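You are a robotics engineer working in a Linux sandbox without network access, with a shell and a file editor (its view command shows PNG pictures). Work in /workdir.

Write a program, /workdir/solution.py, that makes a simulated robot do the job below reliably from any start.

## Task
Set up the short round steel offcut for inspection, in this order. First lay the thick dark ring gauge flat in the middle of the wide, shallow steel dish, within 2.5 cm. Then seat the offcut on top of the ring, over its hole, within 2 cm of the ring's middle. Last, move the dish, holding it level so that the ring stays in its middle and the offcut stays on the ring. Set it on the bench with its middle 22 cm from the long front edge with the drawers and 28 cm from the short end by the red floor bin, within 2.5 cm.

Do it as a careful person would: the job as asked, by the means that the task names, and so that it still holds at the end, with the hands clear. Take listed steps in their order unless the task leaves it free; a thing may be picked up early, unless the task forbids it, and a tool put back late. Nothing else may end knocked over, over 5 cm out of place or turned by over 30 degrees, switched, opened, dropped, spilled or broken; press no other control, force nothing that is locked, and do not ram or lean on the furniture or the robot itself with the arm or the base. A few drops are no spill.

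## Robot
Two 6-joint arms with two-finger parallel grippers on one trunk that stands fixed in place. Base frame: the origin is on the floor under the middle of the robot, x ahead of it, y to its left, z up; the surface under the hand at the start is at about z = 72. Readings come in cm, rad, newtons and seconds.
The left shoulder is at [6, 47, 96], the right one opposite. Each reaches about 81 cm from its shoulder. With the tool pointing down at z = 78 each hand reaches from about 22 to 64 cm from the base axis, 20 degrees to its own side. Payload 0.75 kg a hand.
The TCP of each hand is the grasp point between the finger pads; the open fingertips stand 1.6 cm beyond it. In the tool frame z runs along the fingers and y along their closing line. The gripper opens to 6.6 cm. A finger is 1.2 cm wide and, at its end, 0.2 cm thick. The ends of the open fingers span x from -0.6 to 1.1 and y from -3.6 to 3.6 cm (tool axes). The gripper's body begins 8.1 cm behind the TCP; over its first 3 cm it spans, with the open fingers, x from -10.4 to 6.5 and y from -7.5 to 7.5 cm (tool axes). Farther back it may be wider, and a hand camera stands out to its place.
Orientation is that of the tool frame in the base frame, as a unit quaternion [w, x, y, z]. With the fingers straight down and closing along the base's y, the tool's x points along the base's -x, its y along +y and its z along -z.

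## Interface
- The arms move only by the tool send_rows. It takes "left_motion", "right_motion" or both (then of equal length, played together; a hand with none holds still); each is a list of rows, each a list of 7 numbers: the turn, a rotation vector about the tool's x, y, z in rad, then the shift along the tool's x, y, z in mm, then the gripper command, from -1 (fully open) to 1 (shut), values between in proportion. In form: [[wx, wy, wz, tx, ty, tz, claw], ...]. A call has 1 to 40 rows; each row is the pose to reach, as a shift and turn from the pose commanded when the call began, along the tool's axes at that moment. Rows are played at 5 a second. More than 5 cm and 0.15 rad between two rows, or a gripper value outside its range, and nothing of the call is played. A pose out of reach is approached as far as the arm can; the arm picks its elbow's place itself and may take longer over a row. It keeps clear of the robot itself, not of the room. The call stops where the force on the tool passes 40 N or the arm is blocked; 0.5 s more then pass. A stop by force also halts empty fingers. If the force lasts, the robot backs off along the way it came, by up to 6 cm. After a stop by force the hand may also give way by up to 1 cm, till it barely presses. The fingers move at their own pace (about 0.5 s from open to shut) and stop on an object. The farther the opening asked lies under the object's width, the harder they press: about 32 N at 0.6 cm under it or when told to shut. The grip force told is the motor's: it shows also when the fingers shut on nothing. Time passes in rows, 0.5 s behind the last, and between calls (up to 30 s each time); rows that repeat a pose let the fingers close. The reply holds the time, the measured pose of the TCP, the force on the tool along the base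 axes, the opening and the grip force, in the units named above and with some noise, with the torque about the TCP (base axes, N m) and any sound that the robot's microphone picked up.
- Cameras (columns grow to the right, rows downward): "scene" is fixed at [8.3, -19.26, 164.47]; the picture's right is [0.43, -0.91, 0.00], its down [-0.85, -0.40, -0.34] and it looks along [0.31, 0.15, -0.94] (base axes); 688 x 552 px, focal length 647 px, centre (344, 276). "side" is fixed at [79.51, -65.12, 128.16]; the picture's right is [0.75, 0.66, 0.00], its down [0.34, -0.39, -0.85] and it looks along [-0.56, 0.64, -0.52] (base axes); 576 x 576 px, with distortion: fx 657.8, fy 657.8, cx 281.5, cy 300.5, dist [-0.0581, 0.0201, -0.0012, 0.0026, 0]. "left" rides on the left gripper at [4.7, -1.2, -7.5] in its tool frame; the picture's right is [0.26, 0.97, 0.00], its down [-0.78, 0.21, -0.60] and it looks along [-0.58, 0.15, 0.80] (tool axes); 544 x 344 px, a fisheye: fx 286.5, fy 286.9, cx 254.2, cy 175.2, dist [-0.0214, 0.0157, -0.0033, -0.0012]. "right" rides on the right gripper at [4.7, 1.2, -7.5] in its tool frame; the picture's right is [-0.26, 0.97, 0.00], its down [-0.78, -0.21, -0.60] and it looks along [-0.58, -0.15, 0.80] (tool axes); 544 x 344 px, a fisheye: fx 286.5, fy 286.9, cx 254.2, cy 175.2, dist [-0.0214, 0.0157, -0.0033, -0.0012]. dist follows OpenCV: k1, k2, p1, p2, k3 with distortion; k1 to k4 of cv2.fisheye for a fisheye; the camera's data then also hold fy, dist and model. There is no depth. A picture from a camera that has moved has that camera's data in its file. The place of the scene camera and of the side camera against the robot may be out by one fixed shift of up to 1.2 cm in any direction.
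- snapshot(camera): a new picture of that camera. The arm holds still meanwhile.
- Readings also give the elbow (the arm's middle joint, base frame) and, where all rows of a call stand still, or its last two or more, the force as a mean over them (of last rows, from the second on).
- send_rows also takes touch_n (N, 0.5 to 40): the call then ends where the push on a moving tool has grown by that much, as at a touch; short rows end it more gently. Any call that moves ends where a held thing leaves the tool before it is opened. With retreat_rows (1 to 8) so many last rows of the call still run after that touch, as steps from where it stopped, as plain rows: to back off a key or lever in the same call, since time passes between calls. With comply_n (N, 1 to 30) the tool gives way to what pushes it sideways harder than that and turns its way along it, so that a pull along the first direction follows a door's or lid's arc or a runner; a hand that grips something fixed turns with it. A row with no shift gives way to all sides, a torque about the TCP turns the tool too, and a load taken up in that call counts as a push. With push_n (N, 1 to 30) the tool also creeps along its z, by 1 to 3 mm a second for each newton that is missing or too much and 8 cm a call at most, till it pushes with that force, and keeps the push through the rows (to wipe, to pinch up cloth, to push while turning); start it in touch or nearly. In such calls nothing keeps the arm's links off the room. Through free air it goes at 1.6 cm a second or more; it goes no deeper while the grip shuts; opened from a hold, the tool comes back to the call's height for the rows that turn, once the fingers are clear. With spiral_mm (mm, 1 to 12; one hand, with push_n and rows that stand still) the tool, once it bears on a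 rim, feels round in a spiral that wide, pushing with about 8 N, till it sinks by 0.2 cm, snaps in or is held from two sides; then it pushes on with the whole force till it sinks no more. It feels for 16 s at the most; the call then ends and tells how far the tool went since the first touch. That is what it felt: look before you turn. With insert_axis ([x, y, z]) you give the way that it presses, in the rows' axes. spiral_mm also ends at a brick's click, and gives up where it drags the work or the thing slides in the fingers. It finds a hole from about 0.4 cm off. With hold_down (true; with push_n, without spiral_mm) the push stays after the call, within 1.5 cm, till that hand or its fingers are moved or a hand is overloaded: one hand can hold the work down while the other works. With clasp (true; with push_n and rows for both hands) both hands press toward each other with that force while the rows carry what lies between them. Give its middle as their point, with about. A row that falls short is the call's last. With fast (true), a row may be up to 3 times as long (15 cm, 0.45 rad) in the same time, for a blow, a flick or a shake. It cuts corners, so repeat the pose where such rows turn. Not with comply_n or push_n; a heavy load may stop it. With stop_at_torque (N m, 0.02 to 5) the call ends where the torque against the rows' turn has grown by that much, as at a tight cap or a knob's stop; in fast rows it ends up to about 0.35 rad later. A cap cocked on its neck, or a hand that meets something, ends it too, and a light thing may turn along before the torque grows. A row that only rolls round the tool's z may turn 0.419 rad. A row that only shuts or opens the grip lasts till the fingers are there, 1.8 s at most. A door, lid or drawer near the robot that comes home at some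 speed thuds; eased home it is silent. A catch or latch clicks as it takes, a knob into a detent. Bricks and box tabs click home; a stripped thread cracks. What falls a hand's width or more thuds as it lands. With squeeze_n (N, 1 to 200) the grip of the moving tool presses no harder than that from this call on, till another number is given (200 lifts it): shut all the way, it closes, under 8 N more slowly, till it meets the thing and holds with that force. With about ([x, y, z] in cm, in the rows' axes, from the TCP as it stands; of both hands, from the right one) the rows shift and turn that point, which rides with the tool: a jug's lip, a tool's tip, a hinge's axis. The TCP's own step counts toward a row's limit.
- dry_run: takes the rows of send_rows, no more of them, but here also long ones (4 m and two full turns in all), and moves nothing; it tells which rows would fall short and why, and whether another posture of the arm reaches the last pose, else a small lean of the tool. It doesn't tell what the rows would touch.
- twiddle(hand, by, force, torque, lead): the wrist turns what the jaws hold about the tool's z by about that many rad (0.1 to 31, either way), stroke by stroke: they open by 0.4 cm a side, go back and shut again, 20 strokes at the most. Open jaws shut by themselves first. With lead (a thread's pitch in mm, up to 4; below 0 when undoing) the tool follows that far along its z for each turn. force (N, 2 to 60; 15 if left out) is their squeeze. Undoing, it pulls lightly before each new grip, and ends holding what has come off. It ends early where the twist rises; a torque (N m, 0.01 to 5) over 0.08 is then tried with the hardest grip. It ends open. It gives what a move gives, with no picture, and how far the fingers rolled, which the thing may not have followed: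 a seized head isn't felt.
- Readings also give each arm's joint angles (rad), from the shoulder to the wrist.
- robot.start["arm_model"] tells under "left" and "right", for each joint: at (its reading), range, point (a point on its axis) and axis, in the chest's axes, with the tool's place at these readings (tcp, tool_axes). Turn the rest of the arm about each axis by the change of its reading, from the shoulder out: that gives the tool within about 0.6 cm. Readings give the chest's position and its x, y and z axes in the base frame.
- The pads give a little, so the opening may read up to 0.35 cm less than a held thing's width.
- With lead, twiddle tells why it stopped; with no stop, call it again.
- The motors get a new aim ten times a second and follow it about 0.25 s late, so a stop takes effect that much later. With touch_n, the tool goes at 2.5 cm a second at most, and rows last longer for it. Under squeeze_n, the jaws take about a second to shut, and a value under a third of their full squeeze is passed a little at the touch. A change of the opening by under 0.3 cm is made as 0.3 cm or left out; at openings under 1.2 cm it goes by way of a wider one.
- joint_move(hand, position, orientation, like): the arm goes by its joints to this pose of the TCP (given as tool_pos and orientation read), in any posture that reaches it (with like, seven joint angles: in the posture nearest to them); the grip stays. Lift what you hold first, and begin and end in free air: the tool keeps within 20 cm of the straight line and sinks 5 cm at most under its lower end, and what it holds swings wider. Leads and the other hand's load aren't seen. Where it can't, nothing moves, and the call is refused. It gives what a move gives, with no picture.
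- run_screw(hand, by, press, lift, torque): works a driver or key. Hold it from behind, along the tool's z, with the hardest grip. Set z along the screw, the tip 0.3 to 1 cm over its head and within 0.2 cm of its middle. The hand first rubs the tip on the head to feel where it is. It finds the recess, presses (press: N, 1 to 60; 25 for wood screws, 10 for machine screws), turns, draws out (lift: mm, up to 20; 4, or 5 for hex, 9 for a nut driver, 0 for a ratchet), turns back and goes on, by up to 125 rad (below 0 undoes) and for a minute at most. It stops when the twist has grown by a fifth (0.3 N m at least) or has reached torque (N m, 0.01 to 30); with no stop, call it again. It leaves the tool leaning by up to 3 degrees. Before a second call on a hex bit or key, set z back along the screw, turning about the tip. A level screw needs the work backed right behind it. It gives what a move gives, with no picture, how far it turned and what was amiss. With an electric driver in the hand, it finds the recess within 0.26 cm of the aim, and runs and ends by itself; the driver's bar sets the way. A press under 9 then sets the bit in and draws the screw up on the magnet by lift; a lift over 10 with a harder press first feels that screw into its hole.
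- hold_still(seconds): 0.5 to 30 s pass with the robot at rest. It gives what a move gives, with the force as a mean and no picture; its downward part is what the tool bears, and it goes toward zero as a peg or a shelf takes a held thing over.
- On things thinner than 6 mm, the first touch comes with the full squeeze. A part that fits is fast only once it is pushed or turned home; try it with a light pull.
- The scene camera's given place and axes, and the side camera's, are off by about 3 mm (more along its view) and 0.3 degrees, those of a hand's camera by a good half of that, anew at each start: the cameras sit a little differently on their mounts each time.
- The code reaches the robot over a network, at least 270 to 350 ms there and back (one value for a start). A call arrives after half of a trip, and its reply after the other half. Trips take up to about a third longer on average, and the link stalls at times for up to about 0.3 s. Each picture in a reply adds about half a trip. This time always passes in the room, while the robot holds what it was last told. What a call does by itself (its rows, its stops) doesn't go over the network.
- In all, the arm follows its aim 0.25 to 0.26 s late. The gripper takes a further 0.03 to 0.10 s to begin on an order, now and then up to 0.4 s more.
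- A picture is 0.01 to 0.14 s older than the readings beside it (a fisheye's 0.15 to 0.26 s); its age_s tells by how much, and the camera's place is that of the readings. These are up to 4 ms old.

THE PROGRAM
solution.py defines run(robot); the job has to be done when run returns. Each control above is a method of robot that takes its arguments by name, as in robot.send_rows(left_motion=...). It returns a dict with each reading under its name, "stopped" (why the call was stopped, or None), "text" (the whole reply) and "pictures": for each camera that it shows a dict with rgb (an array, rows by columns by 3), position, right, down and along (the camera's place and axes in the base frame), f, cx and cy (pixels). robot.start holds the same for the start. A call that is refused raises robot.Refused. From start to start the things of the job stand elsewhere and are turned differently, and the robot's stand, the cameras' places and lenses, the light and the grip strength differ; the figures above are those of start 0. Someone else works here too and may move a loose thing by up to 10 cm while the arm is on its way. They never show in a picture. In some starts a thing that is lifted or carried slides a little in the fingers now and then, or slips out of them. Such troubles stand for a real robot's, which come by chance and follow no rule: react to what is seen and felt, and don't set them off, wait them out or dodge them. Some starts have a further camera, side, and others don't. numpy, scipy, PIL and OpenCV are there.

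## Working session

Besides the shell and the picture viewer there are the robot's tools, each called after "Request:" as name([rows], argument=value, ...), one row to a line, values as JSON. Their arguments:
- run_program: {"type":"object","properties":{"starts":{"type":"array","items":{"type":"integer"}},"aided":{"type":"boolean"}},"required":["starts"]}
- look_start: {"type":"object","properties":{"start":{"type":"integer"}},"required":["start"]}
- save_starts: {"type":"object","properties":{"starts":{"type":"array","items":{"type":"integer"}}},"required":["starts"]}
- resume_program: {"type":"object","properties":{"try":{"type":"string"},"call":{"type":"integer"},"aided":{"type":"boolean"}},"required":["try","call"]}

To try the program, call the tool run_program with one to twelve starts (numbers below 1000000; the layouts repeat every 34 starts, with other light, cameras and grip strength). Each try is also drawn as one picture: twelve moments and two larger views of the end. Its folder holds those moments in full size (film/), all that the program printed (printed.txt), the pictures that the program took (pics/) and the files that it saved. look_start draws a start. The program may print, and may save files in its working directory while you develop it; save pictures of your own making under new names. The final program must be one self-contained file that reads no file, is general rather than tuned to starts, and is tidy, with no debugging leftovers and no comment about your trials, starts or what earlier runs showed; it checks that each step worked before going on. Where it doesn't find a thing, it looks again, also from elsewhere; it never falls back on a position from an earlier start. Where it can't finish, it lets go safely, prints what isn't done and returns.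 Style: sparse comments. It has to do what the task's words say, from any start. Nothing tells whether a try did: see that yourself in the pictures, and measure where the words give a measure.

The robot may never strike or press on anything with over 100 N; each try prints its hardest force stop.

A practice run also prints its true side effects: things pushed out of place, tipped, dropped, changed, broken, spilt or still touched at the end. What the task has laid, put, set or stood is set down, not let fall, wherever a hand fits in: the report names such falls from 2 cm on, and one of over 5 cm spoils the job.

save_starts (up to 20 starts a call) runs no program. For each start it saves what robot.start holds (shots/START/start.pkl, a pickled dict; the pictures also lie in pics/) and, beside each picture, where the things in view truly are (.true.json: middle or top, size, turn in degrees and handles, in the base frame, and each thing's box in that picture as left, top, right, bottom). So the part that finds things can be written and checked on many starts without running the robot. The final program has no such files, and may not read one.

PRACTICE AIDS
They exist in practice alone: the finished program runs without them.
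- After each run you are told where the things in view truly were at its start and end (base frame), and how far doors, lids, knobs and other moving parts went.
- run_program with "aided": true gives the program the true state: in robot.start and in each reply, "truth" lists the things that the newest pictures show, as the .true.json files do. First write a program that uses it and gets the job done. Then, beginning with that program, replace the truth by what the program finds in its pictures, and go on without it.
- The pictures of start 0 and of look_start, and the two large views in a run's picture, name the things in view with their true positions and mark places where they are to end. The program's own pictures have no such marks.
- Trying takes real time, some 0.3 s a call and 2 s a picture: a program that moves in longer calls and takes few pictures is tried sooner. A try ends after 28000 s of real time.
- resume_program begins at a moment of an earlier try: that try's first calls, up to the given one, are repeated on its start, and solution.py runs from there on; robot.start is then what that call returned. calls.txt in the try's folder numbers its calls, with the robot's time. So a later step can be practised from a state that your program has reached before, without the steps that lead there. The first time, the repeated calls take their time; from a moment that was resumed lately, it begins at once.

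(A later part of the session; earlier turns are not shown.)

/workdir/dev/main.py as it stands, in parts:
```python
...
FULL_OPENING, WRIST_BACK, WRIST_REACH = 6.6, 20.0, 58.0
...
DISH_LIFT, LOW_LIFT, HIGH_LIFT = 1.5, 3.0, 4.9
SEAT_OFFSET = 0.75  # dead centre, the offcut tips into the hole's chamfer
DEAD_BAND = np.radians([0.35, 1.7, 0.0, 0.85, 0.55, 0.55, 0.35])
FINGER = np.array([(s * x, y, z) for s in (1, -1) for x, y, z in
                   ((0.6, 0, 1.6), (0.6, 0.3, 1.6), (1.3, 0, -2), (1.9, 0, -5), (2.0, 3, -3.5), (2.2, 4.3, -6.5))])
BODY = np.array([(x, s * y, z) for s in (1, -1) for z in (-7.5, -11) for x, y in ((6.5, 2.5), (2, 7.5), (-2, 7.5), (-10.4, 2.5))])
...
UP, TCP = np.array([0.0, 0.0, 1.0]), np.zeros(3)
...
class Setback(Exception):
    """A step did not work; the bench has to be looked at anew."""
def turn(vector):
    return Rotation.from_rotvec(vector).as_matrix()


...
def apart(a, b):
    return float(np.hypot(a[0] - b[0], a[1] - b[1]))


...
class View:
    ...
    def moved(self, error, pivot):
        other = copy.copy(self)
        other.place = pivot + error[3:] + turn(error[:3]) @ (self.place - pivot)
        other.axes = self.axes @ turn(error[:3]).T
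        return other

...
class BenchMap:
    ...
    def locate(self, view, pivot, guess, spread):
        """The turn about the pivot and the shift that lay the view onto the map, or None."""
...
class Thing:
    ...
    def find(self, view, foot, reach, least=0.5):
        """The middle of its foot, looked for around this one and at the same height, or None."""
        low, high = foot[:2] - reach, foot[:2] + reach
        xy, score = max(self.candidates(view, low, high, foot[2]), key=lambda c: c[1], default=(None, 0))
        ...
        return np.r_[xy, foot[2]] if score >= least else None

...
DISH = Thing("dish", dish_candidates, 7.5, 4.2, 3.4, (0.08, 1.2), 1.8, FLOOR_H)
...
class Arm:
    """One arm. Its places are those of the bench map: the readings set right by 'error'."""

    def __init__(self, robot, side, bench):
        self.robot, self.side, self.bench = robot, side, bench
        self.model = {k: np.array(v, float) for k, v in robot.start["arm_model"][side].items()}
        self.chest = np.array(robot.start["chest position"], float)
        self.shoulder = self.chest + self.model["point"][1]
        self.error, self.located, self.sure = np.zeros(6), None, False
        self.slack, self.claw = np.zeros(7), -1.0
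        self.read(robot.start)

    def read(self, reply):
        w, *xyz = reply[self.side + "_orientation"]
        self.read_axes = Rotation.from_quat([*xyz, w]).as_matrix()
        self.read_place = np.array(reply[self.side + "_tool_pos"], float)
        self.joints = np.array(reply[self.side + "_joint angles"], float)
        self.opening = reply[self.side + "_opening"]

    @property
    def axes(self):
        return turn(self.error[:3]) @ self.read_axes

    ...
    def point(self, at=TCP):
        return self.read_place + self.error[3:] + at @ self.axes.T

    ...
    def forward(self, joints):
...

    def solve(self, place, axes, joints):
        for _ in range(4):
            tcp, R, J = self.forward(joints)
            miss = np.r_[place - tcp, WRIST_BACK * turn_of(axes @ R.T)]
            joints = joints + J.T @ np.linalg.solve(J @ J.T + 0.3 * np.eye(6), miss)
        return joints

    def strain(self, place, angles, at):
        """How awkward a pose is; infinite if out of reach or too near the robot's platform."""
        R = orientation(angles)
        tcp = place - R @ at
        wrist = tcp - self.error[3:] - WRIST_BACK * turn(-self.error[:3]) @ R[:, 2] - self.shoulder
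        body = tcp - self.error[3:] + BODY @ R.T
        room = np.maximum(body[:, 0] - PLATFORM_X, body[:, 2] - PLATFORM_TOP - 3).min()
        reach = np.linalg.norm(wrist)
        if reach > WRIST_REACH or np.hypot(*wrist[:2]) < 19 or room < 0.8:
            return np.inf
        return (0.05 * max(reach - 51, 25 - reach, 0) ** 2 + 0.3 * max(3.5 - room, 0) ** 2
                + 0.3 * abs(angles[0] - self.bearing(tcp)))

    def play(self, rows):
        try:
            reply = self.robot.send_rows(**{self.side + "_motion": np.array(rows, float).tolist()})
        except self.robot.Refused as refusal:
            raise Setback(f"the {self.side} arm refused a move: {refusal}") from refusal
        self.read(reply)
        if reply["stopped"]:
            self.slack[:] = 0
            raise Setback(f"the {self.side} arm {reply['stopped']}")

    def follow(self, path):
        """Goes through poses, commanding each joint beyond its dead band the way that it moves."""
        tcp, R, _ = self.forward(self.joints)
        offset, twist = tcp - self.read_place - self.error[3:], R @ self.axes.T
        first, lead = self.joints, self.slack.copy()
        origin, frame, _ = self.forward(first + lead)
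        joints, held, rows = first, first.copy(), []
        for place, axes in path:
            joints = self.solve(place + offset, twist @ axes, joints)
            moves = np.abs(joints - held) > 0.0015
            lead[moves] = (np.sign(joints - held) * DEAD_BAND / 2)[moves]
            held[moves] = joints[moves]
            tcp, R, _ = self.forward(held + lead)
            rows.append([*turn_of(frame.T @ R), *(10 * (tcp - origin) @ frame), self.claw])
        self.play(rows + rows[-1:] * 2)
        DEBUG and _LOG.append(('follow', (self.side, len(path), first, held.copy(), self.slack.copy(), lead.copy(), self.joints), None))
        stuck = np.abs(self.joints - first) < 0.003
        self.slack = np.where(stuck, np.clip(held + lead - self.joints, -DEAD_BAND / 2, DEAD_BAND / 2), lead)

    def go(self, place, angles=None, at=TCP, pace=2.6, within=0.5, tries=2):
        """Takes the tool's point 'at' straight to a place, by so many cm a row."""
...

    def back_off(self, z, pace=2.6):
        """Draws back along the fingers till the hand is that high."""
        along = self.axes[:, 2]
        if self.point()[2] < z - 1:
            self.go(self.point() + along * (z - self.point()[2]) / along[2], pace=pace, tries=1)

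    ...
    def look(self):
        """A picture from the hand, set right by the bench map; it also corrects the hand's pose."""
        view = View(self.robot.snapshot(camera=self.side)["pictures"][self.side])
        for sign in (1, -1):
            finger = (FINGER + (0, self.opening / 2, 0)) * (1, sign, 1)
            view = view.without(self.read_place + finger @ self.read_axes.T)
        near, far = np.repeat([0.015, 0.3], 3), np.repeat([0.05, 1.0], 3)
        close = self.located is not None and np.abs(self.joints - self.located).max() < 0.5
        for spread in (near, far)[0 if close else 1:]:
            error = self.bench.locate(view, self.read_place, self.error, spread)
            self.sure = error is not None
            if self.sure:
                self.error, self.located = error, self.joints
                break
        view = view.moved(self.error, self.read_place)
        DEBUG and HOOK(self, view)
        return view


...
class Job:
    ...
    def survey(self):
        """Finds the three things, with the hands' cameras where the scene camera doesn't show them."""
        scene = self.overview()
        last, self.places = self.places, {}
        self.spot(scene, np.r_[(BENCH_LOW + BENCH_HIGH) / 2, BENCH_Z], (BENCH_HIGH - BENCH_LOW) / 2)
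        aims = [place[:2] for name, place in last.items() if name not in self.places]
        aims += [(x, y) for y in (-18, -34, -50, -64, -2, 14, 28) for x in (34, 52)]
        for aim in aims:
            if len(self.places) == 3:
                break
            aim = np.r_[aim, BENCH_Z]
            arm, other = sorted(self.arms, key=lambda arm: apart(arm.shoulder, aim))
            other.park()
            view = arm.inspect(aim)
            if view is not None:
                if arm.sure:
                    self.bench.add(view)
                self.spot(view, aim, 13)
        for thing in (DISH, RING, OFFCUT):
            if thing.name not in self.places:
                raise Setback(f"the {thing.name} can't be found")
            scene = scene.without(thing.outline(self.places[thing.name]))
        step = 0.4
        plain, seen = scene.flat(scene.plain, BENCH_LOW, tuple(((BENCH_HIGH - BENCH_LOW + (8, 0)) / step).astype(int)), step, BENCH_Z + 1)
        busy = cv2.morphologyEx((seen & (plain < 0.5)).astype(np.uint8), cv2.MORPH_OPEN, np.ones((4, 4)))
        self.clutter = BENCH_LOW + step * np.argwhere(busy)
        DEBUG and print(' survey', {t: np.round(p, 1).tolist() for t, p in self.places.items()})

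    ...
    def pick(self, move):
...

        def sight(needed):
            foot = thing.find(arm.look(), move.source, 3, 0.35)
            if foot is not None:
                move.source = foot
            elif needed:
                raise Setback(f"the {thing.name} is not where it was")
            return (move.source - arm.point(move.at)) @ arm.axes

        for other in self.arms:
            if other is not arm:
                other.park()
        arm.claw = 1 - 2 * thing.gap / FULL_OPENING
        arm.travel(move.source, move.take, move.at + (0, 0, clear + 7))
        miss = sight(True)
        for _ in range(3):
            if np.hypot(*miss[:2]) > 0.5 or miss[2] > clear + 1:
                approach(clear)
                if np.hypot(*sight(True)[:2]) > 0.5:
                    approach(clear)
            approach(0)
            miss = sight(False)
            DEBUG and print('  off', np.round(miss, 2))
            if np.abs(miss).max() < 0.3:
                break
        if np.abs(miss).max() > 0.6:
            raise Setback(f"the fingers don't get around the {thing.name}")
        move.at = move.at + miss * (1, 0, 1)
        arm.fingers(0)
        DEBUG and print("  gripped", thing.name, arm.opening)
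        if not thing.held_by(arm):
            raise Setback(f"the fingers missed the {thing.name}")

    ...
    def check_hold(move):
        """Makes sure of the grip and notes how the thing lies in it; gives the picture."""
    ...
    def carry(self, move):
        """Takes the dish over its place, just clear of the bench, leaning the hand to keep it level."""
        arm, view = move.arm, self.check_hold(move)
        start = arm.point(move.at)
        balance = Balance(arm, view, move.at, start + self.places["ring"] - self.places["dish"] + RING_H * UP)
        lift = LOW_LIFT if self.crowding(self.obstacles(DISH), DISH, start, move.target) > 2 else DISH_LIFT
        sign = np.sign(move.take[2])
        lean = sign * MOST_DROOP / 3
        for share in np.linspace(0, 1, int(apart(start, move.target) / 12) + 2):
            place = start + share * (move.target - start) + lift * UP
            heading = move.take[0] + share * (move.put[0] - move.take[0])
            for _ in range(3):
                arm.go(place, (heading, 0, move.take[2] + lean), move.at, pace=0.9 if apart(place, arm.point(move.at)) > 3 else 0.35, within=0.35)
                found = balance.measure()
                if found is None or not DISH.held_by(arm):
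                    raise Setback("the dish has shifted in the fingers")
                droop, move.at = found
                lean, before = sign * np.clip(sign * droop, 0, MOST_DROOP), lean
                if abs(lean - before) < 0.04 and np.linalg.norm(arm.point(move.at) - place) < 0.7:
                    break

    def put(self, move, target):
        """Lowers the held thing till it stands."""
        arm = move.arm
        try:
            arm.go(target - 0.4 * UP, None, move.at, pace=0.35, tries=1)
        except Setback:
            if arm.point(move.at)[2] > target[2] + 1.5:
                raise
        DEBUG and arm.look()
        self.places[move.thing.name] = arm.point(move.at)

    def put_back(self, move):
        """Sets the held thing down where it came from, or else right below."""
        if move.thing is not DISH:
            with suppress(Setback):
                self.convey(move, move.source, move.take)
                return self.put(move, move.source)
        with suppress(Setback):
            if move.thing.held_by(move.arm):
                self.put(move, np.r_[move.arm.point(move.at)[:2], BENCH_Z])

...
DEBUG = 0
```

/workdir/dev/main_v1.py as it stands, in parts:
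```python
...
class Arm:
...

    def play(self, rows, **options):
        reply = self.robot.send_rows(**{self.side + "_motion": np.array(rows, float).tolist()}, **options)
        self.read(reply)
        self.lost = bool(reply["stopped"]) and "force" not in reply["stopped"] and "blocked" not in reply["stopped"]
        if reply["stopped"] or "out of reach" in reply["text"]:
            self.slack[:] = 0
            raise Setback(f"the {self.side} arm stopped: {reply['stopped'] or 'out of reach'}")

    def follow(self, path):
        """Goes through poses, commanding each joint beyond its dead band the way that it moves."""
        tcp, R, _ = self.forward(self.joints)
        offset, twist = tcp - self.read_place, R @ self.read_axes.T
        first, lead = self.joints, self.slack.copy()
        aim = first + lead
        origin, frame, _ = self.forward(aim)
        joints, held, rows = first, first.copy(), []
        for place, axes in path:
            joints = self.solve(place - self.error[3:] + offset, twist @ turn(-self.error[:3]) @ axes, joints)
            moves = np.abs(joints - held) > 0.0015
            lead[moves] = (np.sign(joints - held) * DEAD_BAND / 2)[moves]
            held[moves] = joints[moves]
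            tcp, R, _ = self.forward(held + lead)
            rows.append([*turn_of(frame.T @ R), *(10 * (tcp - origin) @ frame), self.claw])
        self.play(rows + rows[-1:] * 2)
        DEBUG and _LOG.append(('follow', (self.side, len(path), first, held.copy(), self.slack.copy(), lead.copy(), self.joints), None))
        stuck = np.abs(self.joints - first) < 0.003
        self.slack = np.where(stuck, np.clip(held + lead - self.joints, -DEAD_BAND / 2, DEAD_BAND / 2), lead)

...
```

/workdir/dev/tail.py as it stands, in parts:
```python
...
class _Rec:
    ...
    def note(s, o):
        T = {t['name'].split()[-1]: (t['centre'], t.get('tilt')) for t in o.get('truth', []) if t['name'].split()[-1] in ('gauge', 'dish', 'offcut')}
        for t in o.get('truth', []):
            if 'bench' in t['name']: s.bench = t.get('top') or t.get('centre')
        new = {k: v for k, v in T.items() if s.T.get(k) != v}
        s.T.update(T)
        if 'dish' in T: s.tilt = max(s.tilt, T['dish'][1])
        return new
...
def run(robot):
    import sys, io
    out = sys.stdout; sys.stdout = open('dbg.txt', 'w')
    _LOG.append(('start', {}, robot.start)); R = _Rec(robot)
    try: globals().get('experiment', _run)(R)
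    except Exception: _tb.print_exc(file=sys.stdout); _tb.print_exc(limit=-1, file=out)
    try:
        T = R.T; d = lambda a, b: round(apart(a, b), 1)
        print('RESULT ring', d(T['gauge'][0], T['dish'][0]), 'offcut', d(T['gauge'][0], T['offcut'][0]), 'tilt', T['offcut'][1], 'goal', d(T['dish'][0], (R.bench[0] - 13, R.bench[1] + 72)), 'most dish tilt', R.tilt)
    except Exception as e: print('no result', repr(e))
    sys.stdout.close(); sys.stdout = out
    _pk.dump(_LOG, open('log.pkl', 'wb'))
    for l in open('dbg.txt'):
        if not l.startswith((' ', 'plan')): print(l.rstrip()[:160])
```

```bash
cd /workdir/dev; cp main.py main_v2.py; python3 - <<'EOF'
s=open('main.py').read()
def rep(a,b,n=1):
    global s
    assert s.count(a)==n,(a,s.count(a))
    s=s.replace(a,b)
rep("SEAT_OFFSET = 0.75 ","SEAT_OFFSET = 0.85 ")
rep("FINGER = np.array(","SKEW_SPREAD = np.repeat([0.015, 0.045, 0.005, 0.2, 0.9], (4, 3, 3, 3, 3))\nFINGER = np.array(")
rep('''    """One arm. Its places are those of the bench map: the readings set right by 'error'."""
''','''    """One arm. Its places are those of the bench map: the readings set right by 'error'.

    That error follows from the 'skew' (offsets of the joints, of the tool and of the map),
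    which a Kalman filter learns from the hand's pictures.
    """
''')
rep('''        self.error, self.located, self.sure = np.zeros(6), None, False
        self.slack, self.claw = np.zeros(7), -1.0
        self.read(robot.start)
''','''        self.skew, self.doubt, self.sure = np.zeros(16), np.diag(SKEW_SPREAD ** 2), False
        self.slack, self.claw = np.zeros(7), -1.0
        self.read(robot.start)
''')
rep('''        self.opening = reply[self.side + "_opening"]

''','''        self.opening = reply[self.side + "_opening"]
        self.error = self.sensitivity(self.joints) @ self.skew

''')
rep('''    def solve(self, place, axes, joints):''','''    def sensitivity(self, joints):
        _, R, J = self.forward(joints)
        return np.c_[np.r_[J[3:] / WRIST_BACK, J[:3]], np.kron(np.eye(2), R), np.eye(6)[:, 3:]]

    def solve(self, place, axes, joints):''')
rep('''        wrist = tcp - self.error[3:] - WRIST_BACK * turn(-self.error[:3]) @ R[:, 2] - self.shoulder
        body = tcp - self.error[3:] + BODY @ R.T
''','''        wrist = tcp - self.skew[-3:] - WRIST_BACK * R[:, 2] - self.shoulder
        body = tcp - self.skew[-3:] + BODY @ R.T
''')
rep('''    def play(self, rows):
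        try:
            reply = self.robot.send_rows(**{self.side + "_motion": np.array(rows, float).tolist()})
        except self.robot.Refused as refusal:
            raise Setback(f"the {self.side} arm refused a move: {refusal}") from refusal
        self.read(reply)
''','''    def play(self, rows, **options):
        try:
            reply = self.robot.send_rows(**{self.side + "_motion": np.array(rows, float).tolist()}, **options)
        except self.robot.Refused as refusal:
            raise Setback(f"the {self.side} arm refused a move: {refusal}") from refusal
        before = self.joints
        self.read(reply)
        self.doubt[:13, :13] += np.diag((0.15 * SKEW_SPREAD[:13]) ** 2) * min(np.abs(self.joints - before).max(), 1)
''')
rep('''        offset, twist = tcp - self.read_place - self.error[3:], R @ self.axes.T
''','''        offset, twist = tcp - self.read_place, R @ self.read_axes.T
''')
rep('''            joints = self.solve(place + offset, twist @ axes, joints)
''','''            for _ in range(2):
                error = self.sensitivity(joints) @ self.skew
                joints = self.solve(place - error[3:] + offset, twist @ turn(-error[:3]) @ axes, joints)
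''')
rep("        for _ in range(4):\n            tcp, R, J","        for _ in range(2):\n            tcp, R, J")
rep('''    def back_off(self''','''    def touch_down(self, force):
        self.play([[0, 0, 0, 0, 0, 0, self.claw]] * 6, push_n=force, insert_axis=(-UP @ self.axes).tolist())

    def back_off(self''')
a=s.index("        near, far = np.repeat([0.015"); b=s.index("        view = view.moved(self.error, self.read_place)")
s=s[:a]+'''        A = self.sensitivity(self.joints)
        doubt = A @ self.doubt @ A.T + np.diag(np.repeat([0.005, 0.1], 3) ** 2)
        near, far = np.repeat([0.015, 0.3], 3), np.repeat([0.05, 1.0], 3)
        for spread in (near, far)[0 if (np.diag(doubt) < near ** 2).all() else 1:]:
            error = self.bench.locate(view, self.read_place, self.error, spread)
            self.sure = error is not None
            if self.sure:
                DEBUG and print('    news', np.round(np.degrees((error - self.error)[:3]), 1), np.round((error - self.error)[3:], 2))
                gain = self.doubt @ A.T @ np.linalg.inv(doubt)
                self.skew = self.skew + gain @ (error - self.error)
                self.doubt = self.doubt - gain @ A @ self.doubt
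                self.error = A @ self.skew
                break
'''+s[b:]
# pick
a=s.index("        def sight(needed):"); b=s.index("        for other in self.arms:\n            if other is not arm")
s=s[:a]+'''        def sight(needed):
            foot = thing.find(arm.look(), move.source, 3, 0.35)
            if foot is None and needed:
                raise Setback(f"the {thing.name} is not where it was")
            if foot is not None and (needed or thing is not DISH or apart(foot, move.source) > 1):
                move.source = foot
            return (move.source - arm.point(move.at)) @ arm.axes

'''+s[b:]
rep('''            if np.abs(miss).max() < 0.3:
                break
        if np.abs(miss).max() > 0.6:''','''            if np.abs(miss).max() < 0.35:
                break
        if np.abs(miss).max() > 0.7:''')
rep("        arm, view = move.arm, self.check_hold(move)\n        start = arm.point(move.at)\n","        arm, view = move.arm, move.arm.look()\n        start = arm.point(move.at)\n")
a=s.index("    def put(self, move, target):"); b=s.index("    def put_back")
s=s[:a]+'''    def put(self, move, target):
        """Lowers the held thing till it stands."""
        arm = move.arm
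        arm.go(target + 0.1 * UP, None, move.at, pace=0.35, tries=1)
        for force in (1.5, 3, 5):
            arm.touch_down(force)
            DEBUG and print('  down', np.round(arm.point(move.at) - target, 2))
            if arm.point(move.at)[2] < target[2] + 0.4:
                break
        DEBUG and arm.look()
        self.places[move.thing.name] = arm.point(move.at)

'''+s[b:]
rep('''        aims = [place[:2] for name, place in last.items() if name not in self.places]
''','''        aims = [place[:2] for name, place in last.items() if name not in self.places]
        aims += [self.places["dish"][:2]] if last and "dish" in self.places else []
''')
open('main.py','w').write(s)
t=open('tail.py').read()
t=t.replace("if not l.startswith((' ', 'plan'))","if not l.startswith((' ', 'plan', 'route'))")
open('tail.py','w').write(t)
EOF
cat main.py tail.py > ../solution.py; python3 -c "import main"
```

```text
(no output)
```

Request:
run_program(starts=[0,3,4,5], aided=true)

```text
start 0: the program ran to its end; ended at 301 s after 140 calls; force stops 0; side effects: none; picture: runs/015_start0/film.png
truly, at the start (base frame, cm): thread ring gauge middle [51.6, 4.3, 73.2], turned -104.0 degrees; steel parts dish middle [37.8, -34.8, 74.1], turned -86.0 degrees; steel offcut middle [46.4, -5.9, 72.7], turned 91.0 degrees; steel bench top top [54.0, -60.0, 72.0], turned -180.0 degrees; outfeed switch middle [66.6, -34.0, 79.7], turned to 0.0 degrees (shut 0.0, open 60.0); infeed switch middle [66.6, -27.0, 79.7], turned to 0.0 degrees (shut 0.0, open 60.0); green start button middle [66.6, -41.0, 79.1], slid to -0.0 (shut 0.0, open 0.4); black stop button middle [66.6, -47.5, 79.1], slid to -0.0 (shut 0.0, open 0.4); bolt middle [61.5, -2.0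, 72.9], turned 180.0 degrees; blue reset button middle [66.6, -54.0, 79.1], slid to -0.0 (shut 0.0, open 0.4); work lamp switch middle [76.5, -34.0, 79.7], turned to 60.0 degrees (shut 0.0, open 60.0); coolant pump switch middle [76.5, -27.0, 79.7], turned to 60.0 degrees (shut 0.0, open 60.0); white jog dies button middle [76.5, -41.0, 79.1], slid to -0.0 (shut 0.0, open 0.4); grey jog pusher button middle [76.5, -47.5, 79.1], slid to -0.0 (shut 0.0, open 0.4); bronze drive nut middle [70.0, -2.0, 74.0], turned -160.0 degrees; bronze drive nut middle [71.0, 7.0, 74.0], turned -140.0 degrees
truly, at the end (base frame, cm): thread ring gauge middle [41.2, 12.4, 74.6], turned -159.0 degrees; steel parts dish middle [40.5, 12.5, 74.1], turned -84.0 degrees; steel offcut middle [40.7, 13.2, 76.5], turned 82.0 degrees; steel bench top top [54.0, -60.0, 72.0], turned -180.0 degrees; red emergency stop middle [68.0, -61.3, 80.9], slid to 0.0 (shut 0.0, open 0.6); black stop button middle [66.6, -47.5, 79.1], slid to -0.0 (shut 0.0, open 0.4); green start button middle [66.6, -41.0, 79.1], slid to -0.0 (shut 0.0, open 0.4); outfeed switch middle [66.6, -34.0, 79.7], turned to 0.0 degrees (shut 0.0, open 60.0)
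truly, parts that move: outfeed switch turns from 0 (shut) to 60 (open) degrees: 0 at the start, 0 to 0 on the way, 0 at the end; infeed switch turns from 0 (shut) to 60 (open) degrees: 0 at the start, 0 to 0 on the way, 0 at the end; green start button slides from 0 (shut) to 4 (open) mm: -0 at the start, -0 to -0 on the way, -0 at the end; black stop button slides from 0 (shut) to 4 (open) mm: -0 at the start, -0 to -0 on the way, -0 at the end; blue reset button slides from 0 (shut) to 4 (open) mm: -0 at the start, -0 to -0 on the way, -0 at the end; work lamp switch turns from 0 (shut) to 60 (open) degrees: 60 at the start, 60 to 60 on the way, 60 at the end; coolant pump switch turns from 0 (shut) to 60 (open) degrees: 60 at the start, 60 to 60 on the way, 60 at the end; white jog dies button slides from 0 (shut) to 4 (open) mm: -0 at the start, -0 to -0 on the way, -0 at the end
Done.
RESULT ring 0.7 offcut 0.9 tilt 0 goal 0.7 most dish tilt 2

start 3: the program ran to its end; ended at 288 s after 139 calls; force stops 0; side effects: none; picture: runs/015_start3/film.png
truly, at the start (base frame, cm): thread ring gauge middle [49.4, -12.6, 73.2], turned -176.0 degrees; steel parts dish middle [31.3, -28.2, 74.1], turned -89.0 degrees; steel offcut middle [31.8, -2.1, 72.7], turned 62.0 degrees; bolt middle [52.3, -2.0, 72.9], turned 180.0 degrees; left bench drawer middle [42.5, -10.0, 60.3], slid to 0.0 (shut 0.0, open 38.0)
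truly, at the end (base frame, cm): thread ring gauge middle [45.9, 12.1, 74.6], turned 170.0 degrees; steel parts dish middle [45.7, 12.3, 74.1], turned -99.0 degrees; steel offcut middle [45.6, 12.9, 76.5], turned 30.0 degrees; steel bench top top [59.0, -60.0, 72.0], turned -180.0 degrees
truly, parts that move: left bench drawer slides from 0 (shut) to 380 (open) mm: 0 at the start, 0 to 0 on the way, 0 at the end; red emergency stop slides from 0 (shut) to 6 (open) mm: 0 at the start, 0 to 0 on the way, 0 at the end; blue reset button slides from 0 (shut) to 4 (open) mm: -0 at the start, -0 to -0 on the way, -0 at the end; black stop button slides from 0 (shut) to 4 (open) mm: -0 at the start, -0 to -0 on the way, -0 at the end; green start button slides from 0 (shut) to 4 (open) mm: -0 at the start, -0 to -0 on the way, -0 at the end; infeed switch turns from 0 (shut) to 60 (open) degrees: 0 at the start, 0 to 0 on the way, 0 at the end; outfeed switch turns from 0 (shut) to 60 (open) degrees: 0 at the start, 0 to 0 on the way, 0 at the end; coolant pump switch turns from 0 (shut) to 60 (open) degrees: 60 at the start, 60 to 60 on the way, 60 at the end
Done.
RESULT ring 0.3 offcut 0.9 tilt 0 goal 0.4 most dish tilt 2

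start 4: the program ran to its end; ended at 657 s after 320 calls; force stops 8, the hardest at 40 N; side effects: none; picture: runs/015_start4/film.png
truly, at the start (base frame, cm): thread ring gauge middle [49.7, -23.5, 73.2], turned 85.0 degrees; steel parts dish middle [42.2, -43.1, 74.1], turned -11.0 degrees; steel offcut middle [37.1, -9.1, 72.7], turned -179.0 degrees; steel bench top top [59.0, -60.0, 72.0], turned -180.0 degrees; bolt middle [59.0, -15.8, 72.9], turned 180.0 degrees
truly, at the end (base frame, cm): thread ring gauge middle [46.4, 5.7, 74.6], turned 73.0 degrees; steel parts dish middle [46.8, 5.7, 74.1], turned -12.0 degrees; steel offcut middle [46.9, 6.3, 76.5], turned -169.0 degrees; steel bench top top [59.0, -60.0, 72.0], turned -180.0 degrees; red emergency stop middle [73.0, -61.3, 80.9], slid to 0.0 (shut 0.0, open 0.6)
truly, parts that move: red emergency stop slides from 0 (shut) to 6 (open) mm: 0 at the start, 0 to 0 on the way, 0 at the end; blue reset button slides from 0 (shut) to 4 (open) mm: -0 at the start, -0 to -0 on the way, -0 at the end; black stop button slides from 0 (shut) to 4 (open) mm: -0 at the start, -0 to -0 on the way, -0 at the end; green start button slides from 0 (shut) to 4 (open) mm: -0 at the start, -0 to -0 on the way, -0 at the end; left bench drawer slides from 0 (shut) to 380 (open) mm: 0 at the start, 0 to 0 on the way, 0 at the end; infeed switch turns from 0 (shut) to 60 (open) degrees: 0 at the start, 0 to 0 on the way, 0 at the end; outfeed switch turns from 0 (shut) to 60 (open) degrees: 0 at the start, 0 to 0 on the way, 0 at the end; coolant pump switch turns from 0 (shut) to 60 (open) degrees: 60 at the start, 60 to 60 on the way, 60 at the end
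Looking again: the right arm stopped in row 5 (right hand): the held thing left the tool; the commanded pose is now the measured one.
Looking again: the left arm stopped in row 4 (left hand): the force on the tool passed its limit at 40 N (the readings are from after the stop); the commanded p
Looking again: the left arm stopped in row 3 (left hand): the force on the tool passed its limit at 40 N (the readings are from after the stop); the commanded p
Looking again: the left arm stopped in row 4 (left hand): the force on the tool passed its limit at 40 N (the readings are from after the stop); the commanded p
Looking again: the left arm stopped in row 3 (left hand): the force on the tool passed its limit at 40 N (the readings are from after the stop); the commanded p
Looking again: the left arm stopped in row 4 (left hand): the force on the tool passed its limit at 40 N (the readings are from after the stop); the commanded p
Looking again: the left arm stopped in row 3 (left hand): the force on the tool passed its limit at 40 N (the readings are from after the stop); the commanded p
Looking again: the left arm stopped in row 8 (left hand): the force on the tool passed its limit at 40 N (the readings are from after the stop); the commanded p
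Looking again: the left arm stopped in row 3 (left hand): the force on the tool passed its limit at 40 N (the readings are from after the stop); the commanded p
Not done: move the dish to its place.
RESULT ring 0.4 offcut 0.8 tilt 0 goal 58.9 most dish tilt 4

start 5: the program ran to its end; ended at 244 s after 113 calls; force stops 0; side effects: none; picture: runs/015_start5/film.png
truly, at the start (base frame, cm): thread ring gauge middle [48.6, -32.6, 73.2], turned 108.0 degrees; steel parts dish middle [44.9, -47.5, 74.1], turned 147.0 degrees; steel offcut middle [25.6, -35.9, 72.7], turned 52.0 degrees; steel bench top top [54.0, -65.0, 72.0], turned -180.0 degrees; bolt middle [54.0, -25.4, 72.9], turned 180.0 degrees; left bench drawer middle [37.5, -15.0, 60.3], slid to 0.0 (shut 0.0, open 38.0); outfeed switch middle [66.6, -39.0, 79.7], turned to 0.0 degrees (shut 0.0, open 60.0); infeed switch middle [66.6, -32.0, 79.7], turned to 0.0 degrees (shut 0.0, open 60.0); green start button middle [66.6, -46.0, 79.1], slid to -0.0 (shut 0.0, open 0.4); black stop button middle [66.6, -52.5, 79.1], slid to -0.0 (shut 0.0, open 0.4)
truly, at the end (base frame, cm): thread ring gauge middle [40.6, 7.0, 74.6], turned 91.0 degrees; steel parts dish middle [40.1, 7.2, 74.1], turned 153.0 degrees; steel offcut middle [39.9, 7.4, 76.5], turned -11.0 degrees; steel bench top top [54.0, -65.0, 72.0], turned -180.0 degrees; blue reset button middle [66.6, -59.0, 79.1], slid to -0.0 (shut 0.0, open 0.4); red emergency stop middle [68.0, -66.3, 80.9], slid to 0.0 (shut 0.0, open 0.6); black stop button middle [66.6, -52.5, 79.1], slid to -0.0 (shut 0.0, open 0.4); green start button middle [66.6, -46.0, 79.1], slid to -0.0 (shut 0.0, open 0.4); outfeed switch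 middle [66.6, -39.0, 79.7], turned to 0.0 degrees (shut 0.0, open 60.0); yellow zero button middle [76.5, -59.0, 79.1], slid to -0.0 (shut 0.0, open 0.4); grey jog pusher button middle [76.5, -52.5, 79.1], slid to -0.0 (shut 0.0, open 0.4); infeed switch middle [66.6, -32.0, 79.7], turned to 0.0 degrees (shut 0.0, open 60.0)
truly, parts that move: left bench drawer slides from 0 (shut) to 380 (open) mm: 0 at the start, 0 to 0 on the way, 0 at the end; outfeed switch turns from 0 (shut) to 60 (open) degrees: 0 at the start, 0 to 0 on the way, 0 at the end; infeed switch turns from 0 (shut) to 60 (open) degrees: 0 at the start, 0 to 0 on the way, 0 at the end; green start button slides from 0 (shut) to 4 (open) mm: -0 at the start, -0 to -0 on the way, -0 at the end; black stop button slides from 0 (shut) to 4 (open) mm: -0 at the start, -0 to -0 on the way, -0 at the end; blue reset button slides from 0 (shut) to 4 (open) mm: -0 at the start, -0 to -0 on the way, -0 at the end; red emergency stop slides from 0 (shut) to 6 (open) mm: 0 at the start, 0 to 0 on the way, 0 at the end; yellow zero button slides from 0 (shut) to 4 (open) mm: -0 at the start, -0 to -0 on the way, -0 at the end
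Looking again: the dish has shifted in the fingers.
Done.
RESULT ring 0.5 offcut 0.8 tilt 0 goal 0.9 most dish tilt 5
```

```bash
cd /workdir/runs; sed -i "s/if 'bench' in t\['name'\]/if 'bench top' in t['name']/" ../dev/tail.py; awk '/route .* dish/{f=1} f' 015_start4/dbg.txt | head -170 | cut -c1-200
```

```text
route right dish [ 42. -42.  72.] [49.  2. 72.] [[-22, 0, 18], [-27, 0, 18]] 9.1
  go right [ 37.8 -51.5  87. ] [-22.   0.  18.] miss [ 0.21 -0.12 -0.05] [-0.2  0.3 -0.5]
  go right [ 41.7 -42.   72. ] [-22.   0.  18.] miss [-0.13  0.03  0.02] [ 0.2 -0.2 -0. ]
  [66 right] 
    reg 66 49 [-4.4 -0.8  6.1] [-1.03  1.   -0.39] 
    news [ 0.   0.  -0.1] [ 0.13 -0.1   0.16]
    find dish [ 41.7 -42.   72. ] -> [ 41.58 -41.99] 0.96 
  go right [ 41.6 -42.   72. ] [-22.   0.  18.] miss [-0.08 -0.13  0.14] [-0.4  0.1  0.1]
  go right [ 41.6 -42.   72. ] [-22.   0.  18.] miss [-0.14  0.07 -0.1 ] [ 0.4 -0.1 -0.2]
  [69 right] 
    reg 38 22 [-3.6 -0.6  6.8] [-0.96  1.06 -0.32] 
    news [0.4 0.6 0. ] [ 0.13 -0.14  0.03]
    find dish [ 41.6 -42.   72. ] -> [ 41.55 -41.85] 0.78 
  go right [ 41.6 -41.9  72. ] [-22.   0.  18.] miss [ 0.06  0.05 -0.03] [-0.1 -0.1 -0. ]
  [71 right] 
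    reg 20 14 [-3.3 -1.1  7.2] [-1.04  1.17 -0.32] 
    news [ 0.3 -0.1  0.3] [ 0.03 -0.07 -0.02]
    find dish [ 41.6 -41.9  72. ] -> [ 41.99 -42.04] 0.59 
  off [ 0.04 -0.05 -0.04]
  gripped dish 0.42
  [73 right] {'gauge': ([42.1, -43.0, 74.6], 0), 'dish': ([42.2, -43.0, 74.1], 0)}
    reg 17 6 [-3.5 -1.   7.1] [-1.02  1.22 -0.23] 
    reg 17 9 [-1.4  2.5  9.9] [-0.93  1.5  -0.33] wide
  go right [ 41.8 -41.8  73.5] [-22.   0.  22.] miss [-0.67  0.14 -0.6 ] [ 1.2 -1.  -0.2]
  go right [ 41.8 -41.8  73.5] [-22.   0.  22.] miss [ 0.24 -0.31  0.09] [-0.5  0.1 -0.1]
  [76 right] {'gauge': ([41.8, -43.2, 75.9], 2), 'dish': ([41.9, -43.3, 75.4], 2)}
    reg 21 7 [-3.4 -1.1  7.1] [-1.15  1.22 -0.36] 
    droop [ 2.  0. -5.] 0.84 661 0.36
  go right [ 43.7 -30.9  73.5] [-23.   0.  20.] miss [-0.1  -0.17  0.12] [ 0.6  0.8 -0.5]
  [78 right] {'gauge': ([43.9, -32.1, 76.1], 2), 'dish': ([43.9, -32.1, 75.6], 2)}
    droop [ 2.  0. -5.] 0.9 661 0.36
  go right [ 45.6 -19.9  73.5] [-24.   0.  20.] miss [-0.11 -0.27 -0.44] [ 0.   0.3 -0.8]
  go right [ 45.6 -19.9  73.5] [-24.   0.  20.] miss [-0.02 -0.09 -0.13] [-0.2 -0.6  0.2]
  [81 right] {'gauge': ([45.9, -21.0, 75.9], 0), 'dish': ([46.0, -21.1, 75.4], 0)}
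    reg 19 10 [-2.9 -2.6  6.9] [-0.99  1.53 -0.23] 
    reg 21 11 [-2.1 -1.2  6.8] [-0.86  1.47 -0.31] wide
    droop [ 2.  0. -5.] 0.88 661 0.36
  go right [47.5 -9.  73.5] [-25.   0.  20.] miss [-0.02 -0.37 -0.11] [ 0.3  0.4 -0.8]
  go right [47.5 -9.  73.5] [-25.   0.  20.] miss [0.26 0.18 0.2 ] [-0.4  0.1  0.4]
  [84 right] {'gauge': ([48.0, -9.7, 76.2], 1), 'dish': ([48.1, -9.8, 75.7], 1)}
    reg 22 4 [-3.5 -3.4 -1.1] [-0.74  0.35 -0.94] wide
    droop [ 2.  0. -5.] 0.9 661 0.36
  go right [49.4  2.  73.5] [-27.   0.  20.] miss [-0.11 -0.37 -0.53] [ 0.2  0.3 -0.8]
  go right [49.4  2.  73.5] [-27.   0.  20.] miss [ 0.14  0.12 -0.04] [-0.3 -0.1  0.2]
  [87 right] {'gauge': ([49.8, 1.2, 76.0], 1), 'dish': ([49.8, 1.1, 75.5], 1)}
    reg 27 6 [-2.3 -2.5  3.8] [-2.96  0.13  0.33] wide
    droop [ 2.  0. -5.] 0.87 661 0.36
  go right [49.4  2.  72.1] [-27.  -0.  20.] miss [-0.11  0.23  0.06] [ 0.3 -0.1  0.1]
  down [0.   0.26 0.07]
  [90 right] {'gauge': ([49.5, 1.3, 74.7], 1), 'dish': ([49.6, 1.3, 74.2], 1)}
    reg 20 5 [-1.8 -5.   5.1] [-1.17  1.88 -0.47] wide
  go right [45.8 -6.2 81. ] [-27.  -0.  21.] miss [ 0.11  0.01 -0.23] [ 0.4  0.4 -0. ]
  [93 right] {'gauge': ([49.5, 1.3, 74.6], 0), 'dish': ([49.6, 1.3, 74.1], 0)}
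    reg 72 23 [-2.1 -4.5  5.8] [-0.95  1.8  -0.29] wide
    news [ 0.4 -0.2  0.1] [-0.18  0.15 -0.19]
  go right [44.6 -8.2 87. ] [-26.   0.  21.] miss [ 0.1  -0.03  0.05] [-0.1  0.1  0. ]
  go right [ 36. -61.  96.] [-25.   0.   0.] miss [-0.27  0.23 -0.64] [ 0.  -1.2  1.9]
  [96 scene] 
    find dish [ 41.  -17.5  72. ] -> [48.94  2.52] 0.67 
    find ring [48.9  2.5 73.4] -> [49.02  2.5 ] 0.74 
    find offcut [49.   2.5 75.9] -> [49.63  0.73] 0.08 NO
    find offcut [48.9  2.5 73.4] -> [54.45 -1.65] 0.16 NO
    find offcut [ 41.  -17.5  72. ] -> [36.46 -8.03] 0.96 
 survey {'dish': [48.9, 2.5, 72.0], 'ring': [49.0, 2.5, 73.4], 'offcut': [36.5, -8.0, 72.0]}
route left offcut [36. -8. 72.] [49.  2. 76.] [[-61, 20, 0], [-46, 20, 0]] 4.4
  go left [34.8 -5.  87. ] [-61.  20.   0.] miss [ 0.03  0.42 -1.29] [-0.5 -1.5  1.7]
  go left [36.5 -8.  72. ] [-61.  20.   0.] miss [ 0.22 -0.05  0.09] [ 0.   0.3 -0.4]
  [99 left] 
    reg 96 43 [ 1.1 -1.4 -2.9] [-1.02  1.37  0.43] wide
    news [0.1 0.3 0.1] [-0.33  0.04  0.14]
    find offcut [36.5 -8.  72. ] -> [36.43 -7.99] 0.78 
  go left [36.4 -8.  72. ] [-61.  20.   0.] miss [-0.1  -0.13  0.05] [-0.3 -0.1  0.4]
  go left [36.4 -8.  72. ] [-61.  20.   0.] miss [ 0.18  0.1  -0.17] [ 0.1 -0.1 -0.3]
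  [102 left] 
    reg 41 13 [ 1.3 -1.4 -2.6] [-1.11  1.27  0.31] 
    reg 36 12 [ 0.1 -2.7 -4.5] [-0.66  1.04 -0.23] wide
    find offcut [36.4 -8.  72. ] -> [36.6  -8.18] 0.94 
  go left [36.6 -8.2 72. ] [-61.  20.   0.] miss [0.03 0.02 0.4 ] [-0.1 -0.1  0.3]
  go left [36.6 -8.2 72. ] [-61.  20.   0.] miss [ 0.02 -0.3   0.39] [-0.2  0.6  0.1]
  [105 left] 
    reg 25 11 [ 0.8 -1.4 -3. ] [-0.94  1.14  0.11] 
    reg 22 8 [-0.4 -1.4 -3.7] [-0.76  1.09 -0.09] wide
    find offcut [36.6 -8.2 72. ] -> [36.65 -8.24] 0.92 
  off [0.32 0.14 0.3 ]
  gripped offcut 2.04
  go left [36.1 -8.7 75. ] [-61.  21.  -0.] miss [-0.33  0.98 -1.92] [ 0.1 -2.  -0.1]
  go left [36.1 -8.7 75. ] [-61.  21.  -0.] miss [ 0.27  0.15 -0.05] [ 0.3 -0.5  0.3]
  [109 left] {'offcut': ([36.9, -9.4, 75.7], 1)}
    reg 48 9 [ 1.8 -1.3 -2.8] [-0.98  1.43  0.46] 
    reg 45 11 [ 0.8 -2.  -2.6] [-0.9   1.19  0.01] wide
    find offcut [36.4 -8.6 75. ] -> [36.43 -8.48] 0.43 
  slid [ 0.06  0.06 -0.02] 2.04
  go left [39.7 -5.6 75. ] [-57.  20.   0.] miss [ 0.15 -0.08 -0.04] [ 0.   0.4 -0.2]
  go left [39.7 -5.6 76.9] [-54.  21.  -0.] miss [-0.19  0.02  0.03] [-0.3 -0.2 -0.1]
  go left [49.   2.5 76.9] [-46.  20.   0.] miss [-0.04 -0.09  0.3 ] [ 0.6  0.3 -1. ]
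  go left [49.   2.5 76.9] [-46.  20.   0.] miss [ 0.1  -0.18  0.7 ] [-0.2  0.5  0.2]
  [114 left] {'offcut': ([49.6, 1.4, 78.3], 1)}
    reg 66 50 [ 1.2 -1.3 -2.9] [-1.    1.3   0.19] 
    news [-0.3 -0.2 -0.1] [ 0.07  0.06 -0.23]
    find offcut [49.2  2.4 77.4] -> [49.17  2.4 ] 0.62 
  slid [ 0.02  0.02 -0.01] 2.04
    find ring [49.   2.5 73.4] -> [48.84  2.57] 0.73 
  go left [49.5  3.2 76.8] [-46.  20.   0.] miss [-0.1  -0.06 -0.19] [ 0.3  0.4 -0.1]
  go left [49.5  3.2 76.8] [-46.  20.   0.] miss [0.01 0.06 0.34] [-0.1 -0.3 -0.1]
  [117 left] {'offcut': ([49.9, 2.2, 78.0], 2)}
    reg 65 45 [ 1.3 -1.1 -2.9] [-0.92  1.3   0.18] 
    news [-0.1  0.1 -0. ] [ 0.11  0.01 -0.08]
    find offcut [49.5  3.2 77.1] -> [49.54  3.18] 0.59 
  slid [-0.05 -0.01  0.02] 2.04
    find ring [48.8  2.6 73.4] -> [48.86  2.57] 0.71 
  go left [49.5  3.2 76. ] [-46.  20.  -0.] miss [ 0.08 -0.   -0.14] [-0.1  0.2  0.1]
  down [ 0.19 -0.09 -0.24]
  [120 left] {'offcut': ([50.0, 2.1, 76.5], 1)}
    reg 41 31 [ 1.3 -1.1 -3.1] [-1.    1.31  0.22] 
    news [-0.   0.1 -0.1] [-0.01  0.02  0.  ]
  go left [48.8  4.  81. ] [-46.  20.  -0.] miss [-0.16  0.15 -1.23] [ 0.1 -1.4 -0.1]
  [123 left] {'offcut': ([50.0, 2.1, 76.5], 0)}
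    reg 72 43 [ 1.2 -1.2 -3. ] [-0.99  1.32  0.19] 
    news [-0.1 -0.1 -0. ] [-0.    0.01 -0.04]
  go left [46.9  5.9 87. ] [-46.  19.  -0.] miss [-0.26  0.13  0.29] [ 0.1  0.3 -0.1]
  go left [36. 61. 96.] [25.  0.  0.] miss [-0.   -0.56 -0.51] [-0.2 -0.4 -2.4]
  [126 scene] 
    find dish [ 41.  -17.5  72. ] -> [48.86  2.62] 0.66 
    find ring [48.9  2.6 73.4] -> [48.92  2.46] 0.78 
    find offcut [48.9  2.5 75.9] -> [49.32  3.08] 0.7 
 survey {'dish': [48.9, 2.6, 72.0], 'ring': [48.9, 2.5, 73.4], 'offcut': [49.3, 3.1, 75.9]}
route left dish [49.  3. 72.] [45. 13. 72.] [[-106, 0, 18], [-101, 0, 18]] 2.2
  go left [39.   5.4 87. ] [-106.    0.   18.] miss [ 0.1   0.61 -1.13] [ 0.  -1.7 -0.1]
  go left [48.9  2.6 72. ] [-106.    0.   18.] miss [-0.05  0.06 -0.06] [-0.3 -0.2 -0.1]
  [129 left] 
    reg 108 56 [ 1.3 -0.5 -3.3] [-0.64  1.34  0.48] 
    news [-0.1  0.1 -0.2] [-0.02 -0.05  0.07]
    find dish [48.9  2.6 72. ] -> [49.06  2.51] 0.92 
  go left [49.1  2.5 72. ] [-106.    0.   18.] miss [0.17 0.09 0.01] [ 0.3  0.  -0.1]
  go left [49.1  2.5 72. ] [-106.    0.   18.] miss [-0.19 -0.11 -0.25] [-0.1  0.1 -0. ]
  [132 left] 
    reg 45 20 [ 1.4 -0.5 -3.5] [-0.72  1.34  0.38] 
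    news [ 0.1  0.1 -0.2] [-0.04  0.02 -0.08]
    find dish [49.1  2.5 72. ] -> [49.11  2.47] 0.75 
  go left [49.1  2.5 72. ] [-106.    0.   18.] miss [0.15 0.03 0.24] [ 0.3 -0.1  0.2]
  go left [49.1  2.5 72. ] [-106.    0.   18.] miss [ 0.06  0.05 -0.16] [ 0.3  0.3 -0.3]
  [135 left] 
    reg 28 5 [ 1.4 -0.6 -3.4] [-0.65  1.33  0.43] 
    reg 25 5 [-1.6  1.1 -5.5] [-3.02  0.61  0.84] wide
    find dish [49.1  2.5 72. ] -> [48.91  2.58] 0.83 
  off [-0.06  0.   -0.16]
  gripped dish 0.31
  [137 left] {'gauge': ([49.4, 1.3, 74.6], 0), 'offcut': ([49.9, 2.1, 76.5], 0)}
  go left [49.1  2.4 75. ] [-106.    0.   22.] miss [-0.65  0.92 -2.4 ] [ 0.8 -1.1 -2.1]
  go left [49.1  2.4 75. ] [-106.    0.   22.] miss [-0.46  0.62 -2.  ] [ 0.4 -1.1 -1.7]
  [140 left] {'gauge': ([49.0, 2.0, 75.0], 2), 'dish': ([49.2, 2.2, 74.5], 2), 'offcut': ([49.5, 2.8, 76.9], 2)}
    droop [ 4.  0. -2.] 0.78 477 0.31
  !! call 141 stopped in row 4 (left hand): the force on the tool passed its limit at 40 N (the readings are from after the stop); the commanded pose is now the measured one ['stopped in row 4 (left h
  go left [48.6  3.1 72.1] [-106.   -1.   20.] miss [-0.19  0.13 -0.25] [-0.4 -0.3 -0.4]
  down [-0.17  0.12 -0.13]
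  [144 left] {'gauge': ([48.8, 2.0, 74.6], 0), 'dish': ([49.0, 2.2, 74.1], 0), 'offcut': ([49.2, 2.9, 76.5], 0)}
  go left [39.7  5.5 81. ] [-106.   -1.   20.] miss [-0.1   0.14 -0.41] [ 0.3 -0.2 -0.5]
  [147 left] 
    reg 76 41 [ 1.5 -0.6 -3.3] [-0.71  1.3   0.4 ] 
    news [ 0.  -0.1  0.1] [-0.02 -0.03 -0.04]
Looking again: the left arm stopped in row 4 (left hand): the force on the tool passed its limit at 40 N (the readings are from after the stop); the commanded pose is now the measured one.
  go left [37.4  6.1 87. ] [-106.   -1.   20.] miss [-0.08 -0.05  0.21] [0.1 0.  0.3]
  go left [36. 61. 96.] [25.  0.  0.] miss [ 0.21 -0.29 -0.64] [-0.  -1.1 -1.9]
  [150 scene] 
    find dish [ 41.  -17.5  72. ] -> [48.51  3.23] 0.69 
    find ring [48.5  3.2 73.4] -> [48.26  3.21] 0.76 
    find offcut [48.3  3.2 75.9] -> [48.55  3.89] 0.75 
 survey {'dish': [48.5, 3.2, 72.0], 'ring': [48.3, 3.2, 73.4], 'offcut': [48.5, 3.9, 75.9]}
route left dish [49.  3. 72.] [45. 13. 72.] [[-106, 0, 18], [-101, 0, 18]] 1.0
  go left [38.7  6.  87. ] [-106.    0.   18.] miss [-0.02  0.48 -0.98] [-0.3 -1.4 -0.2]
```

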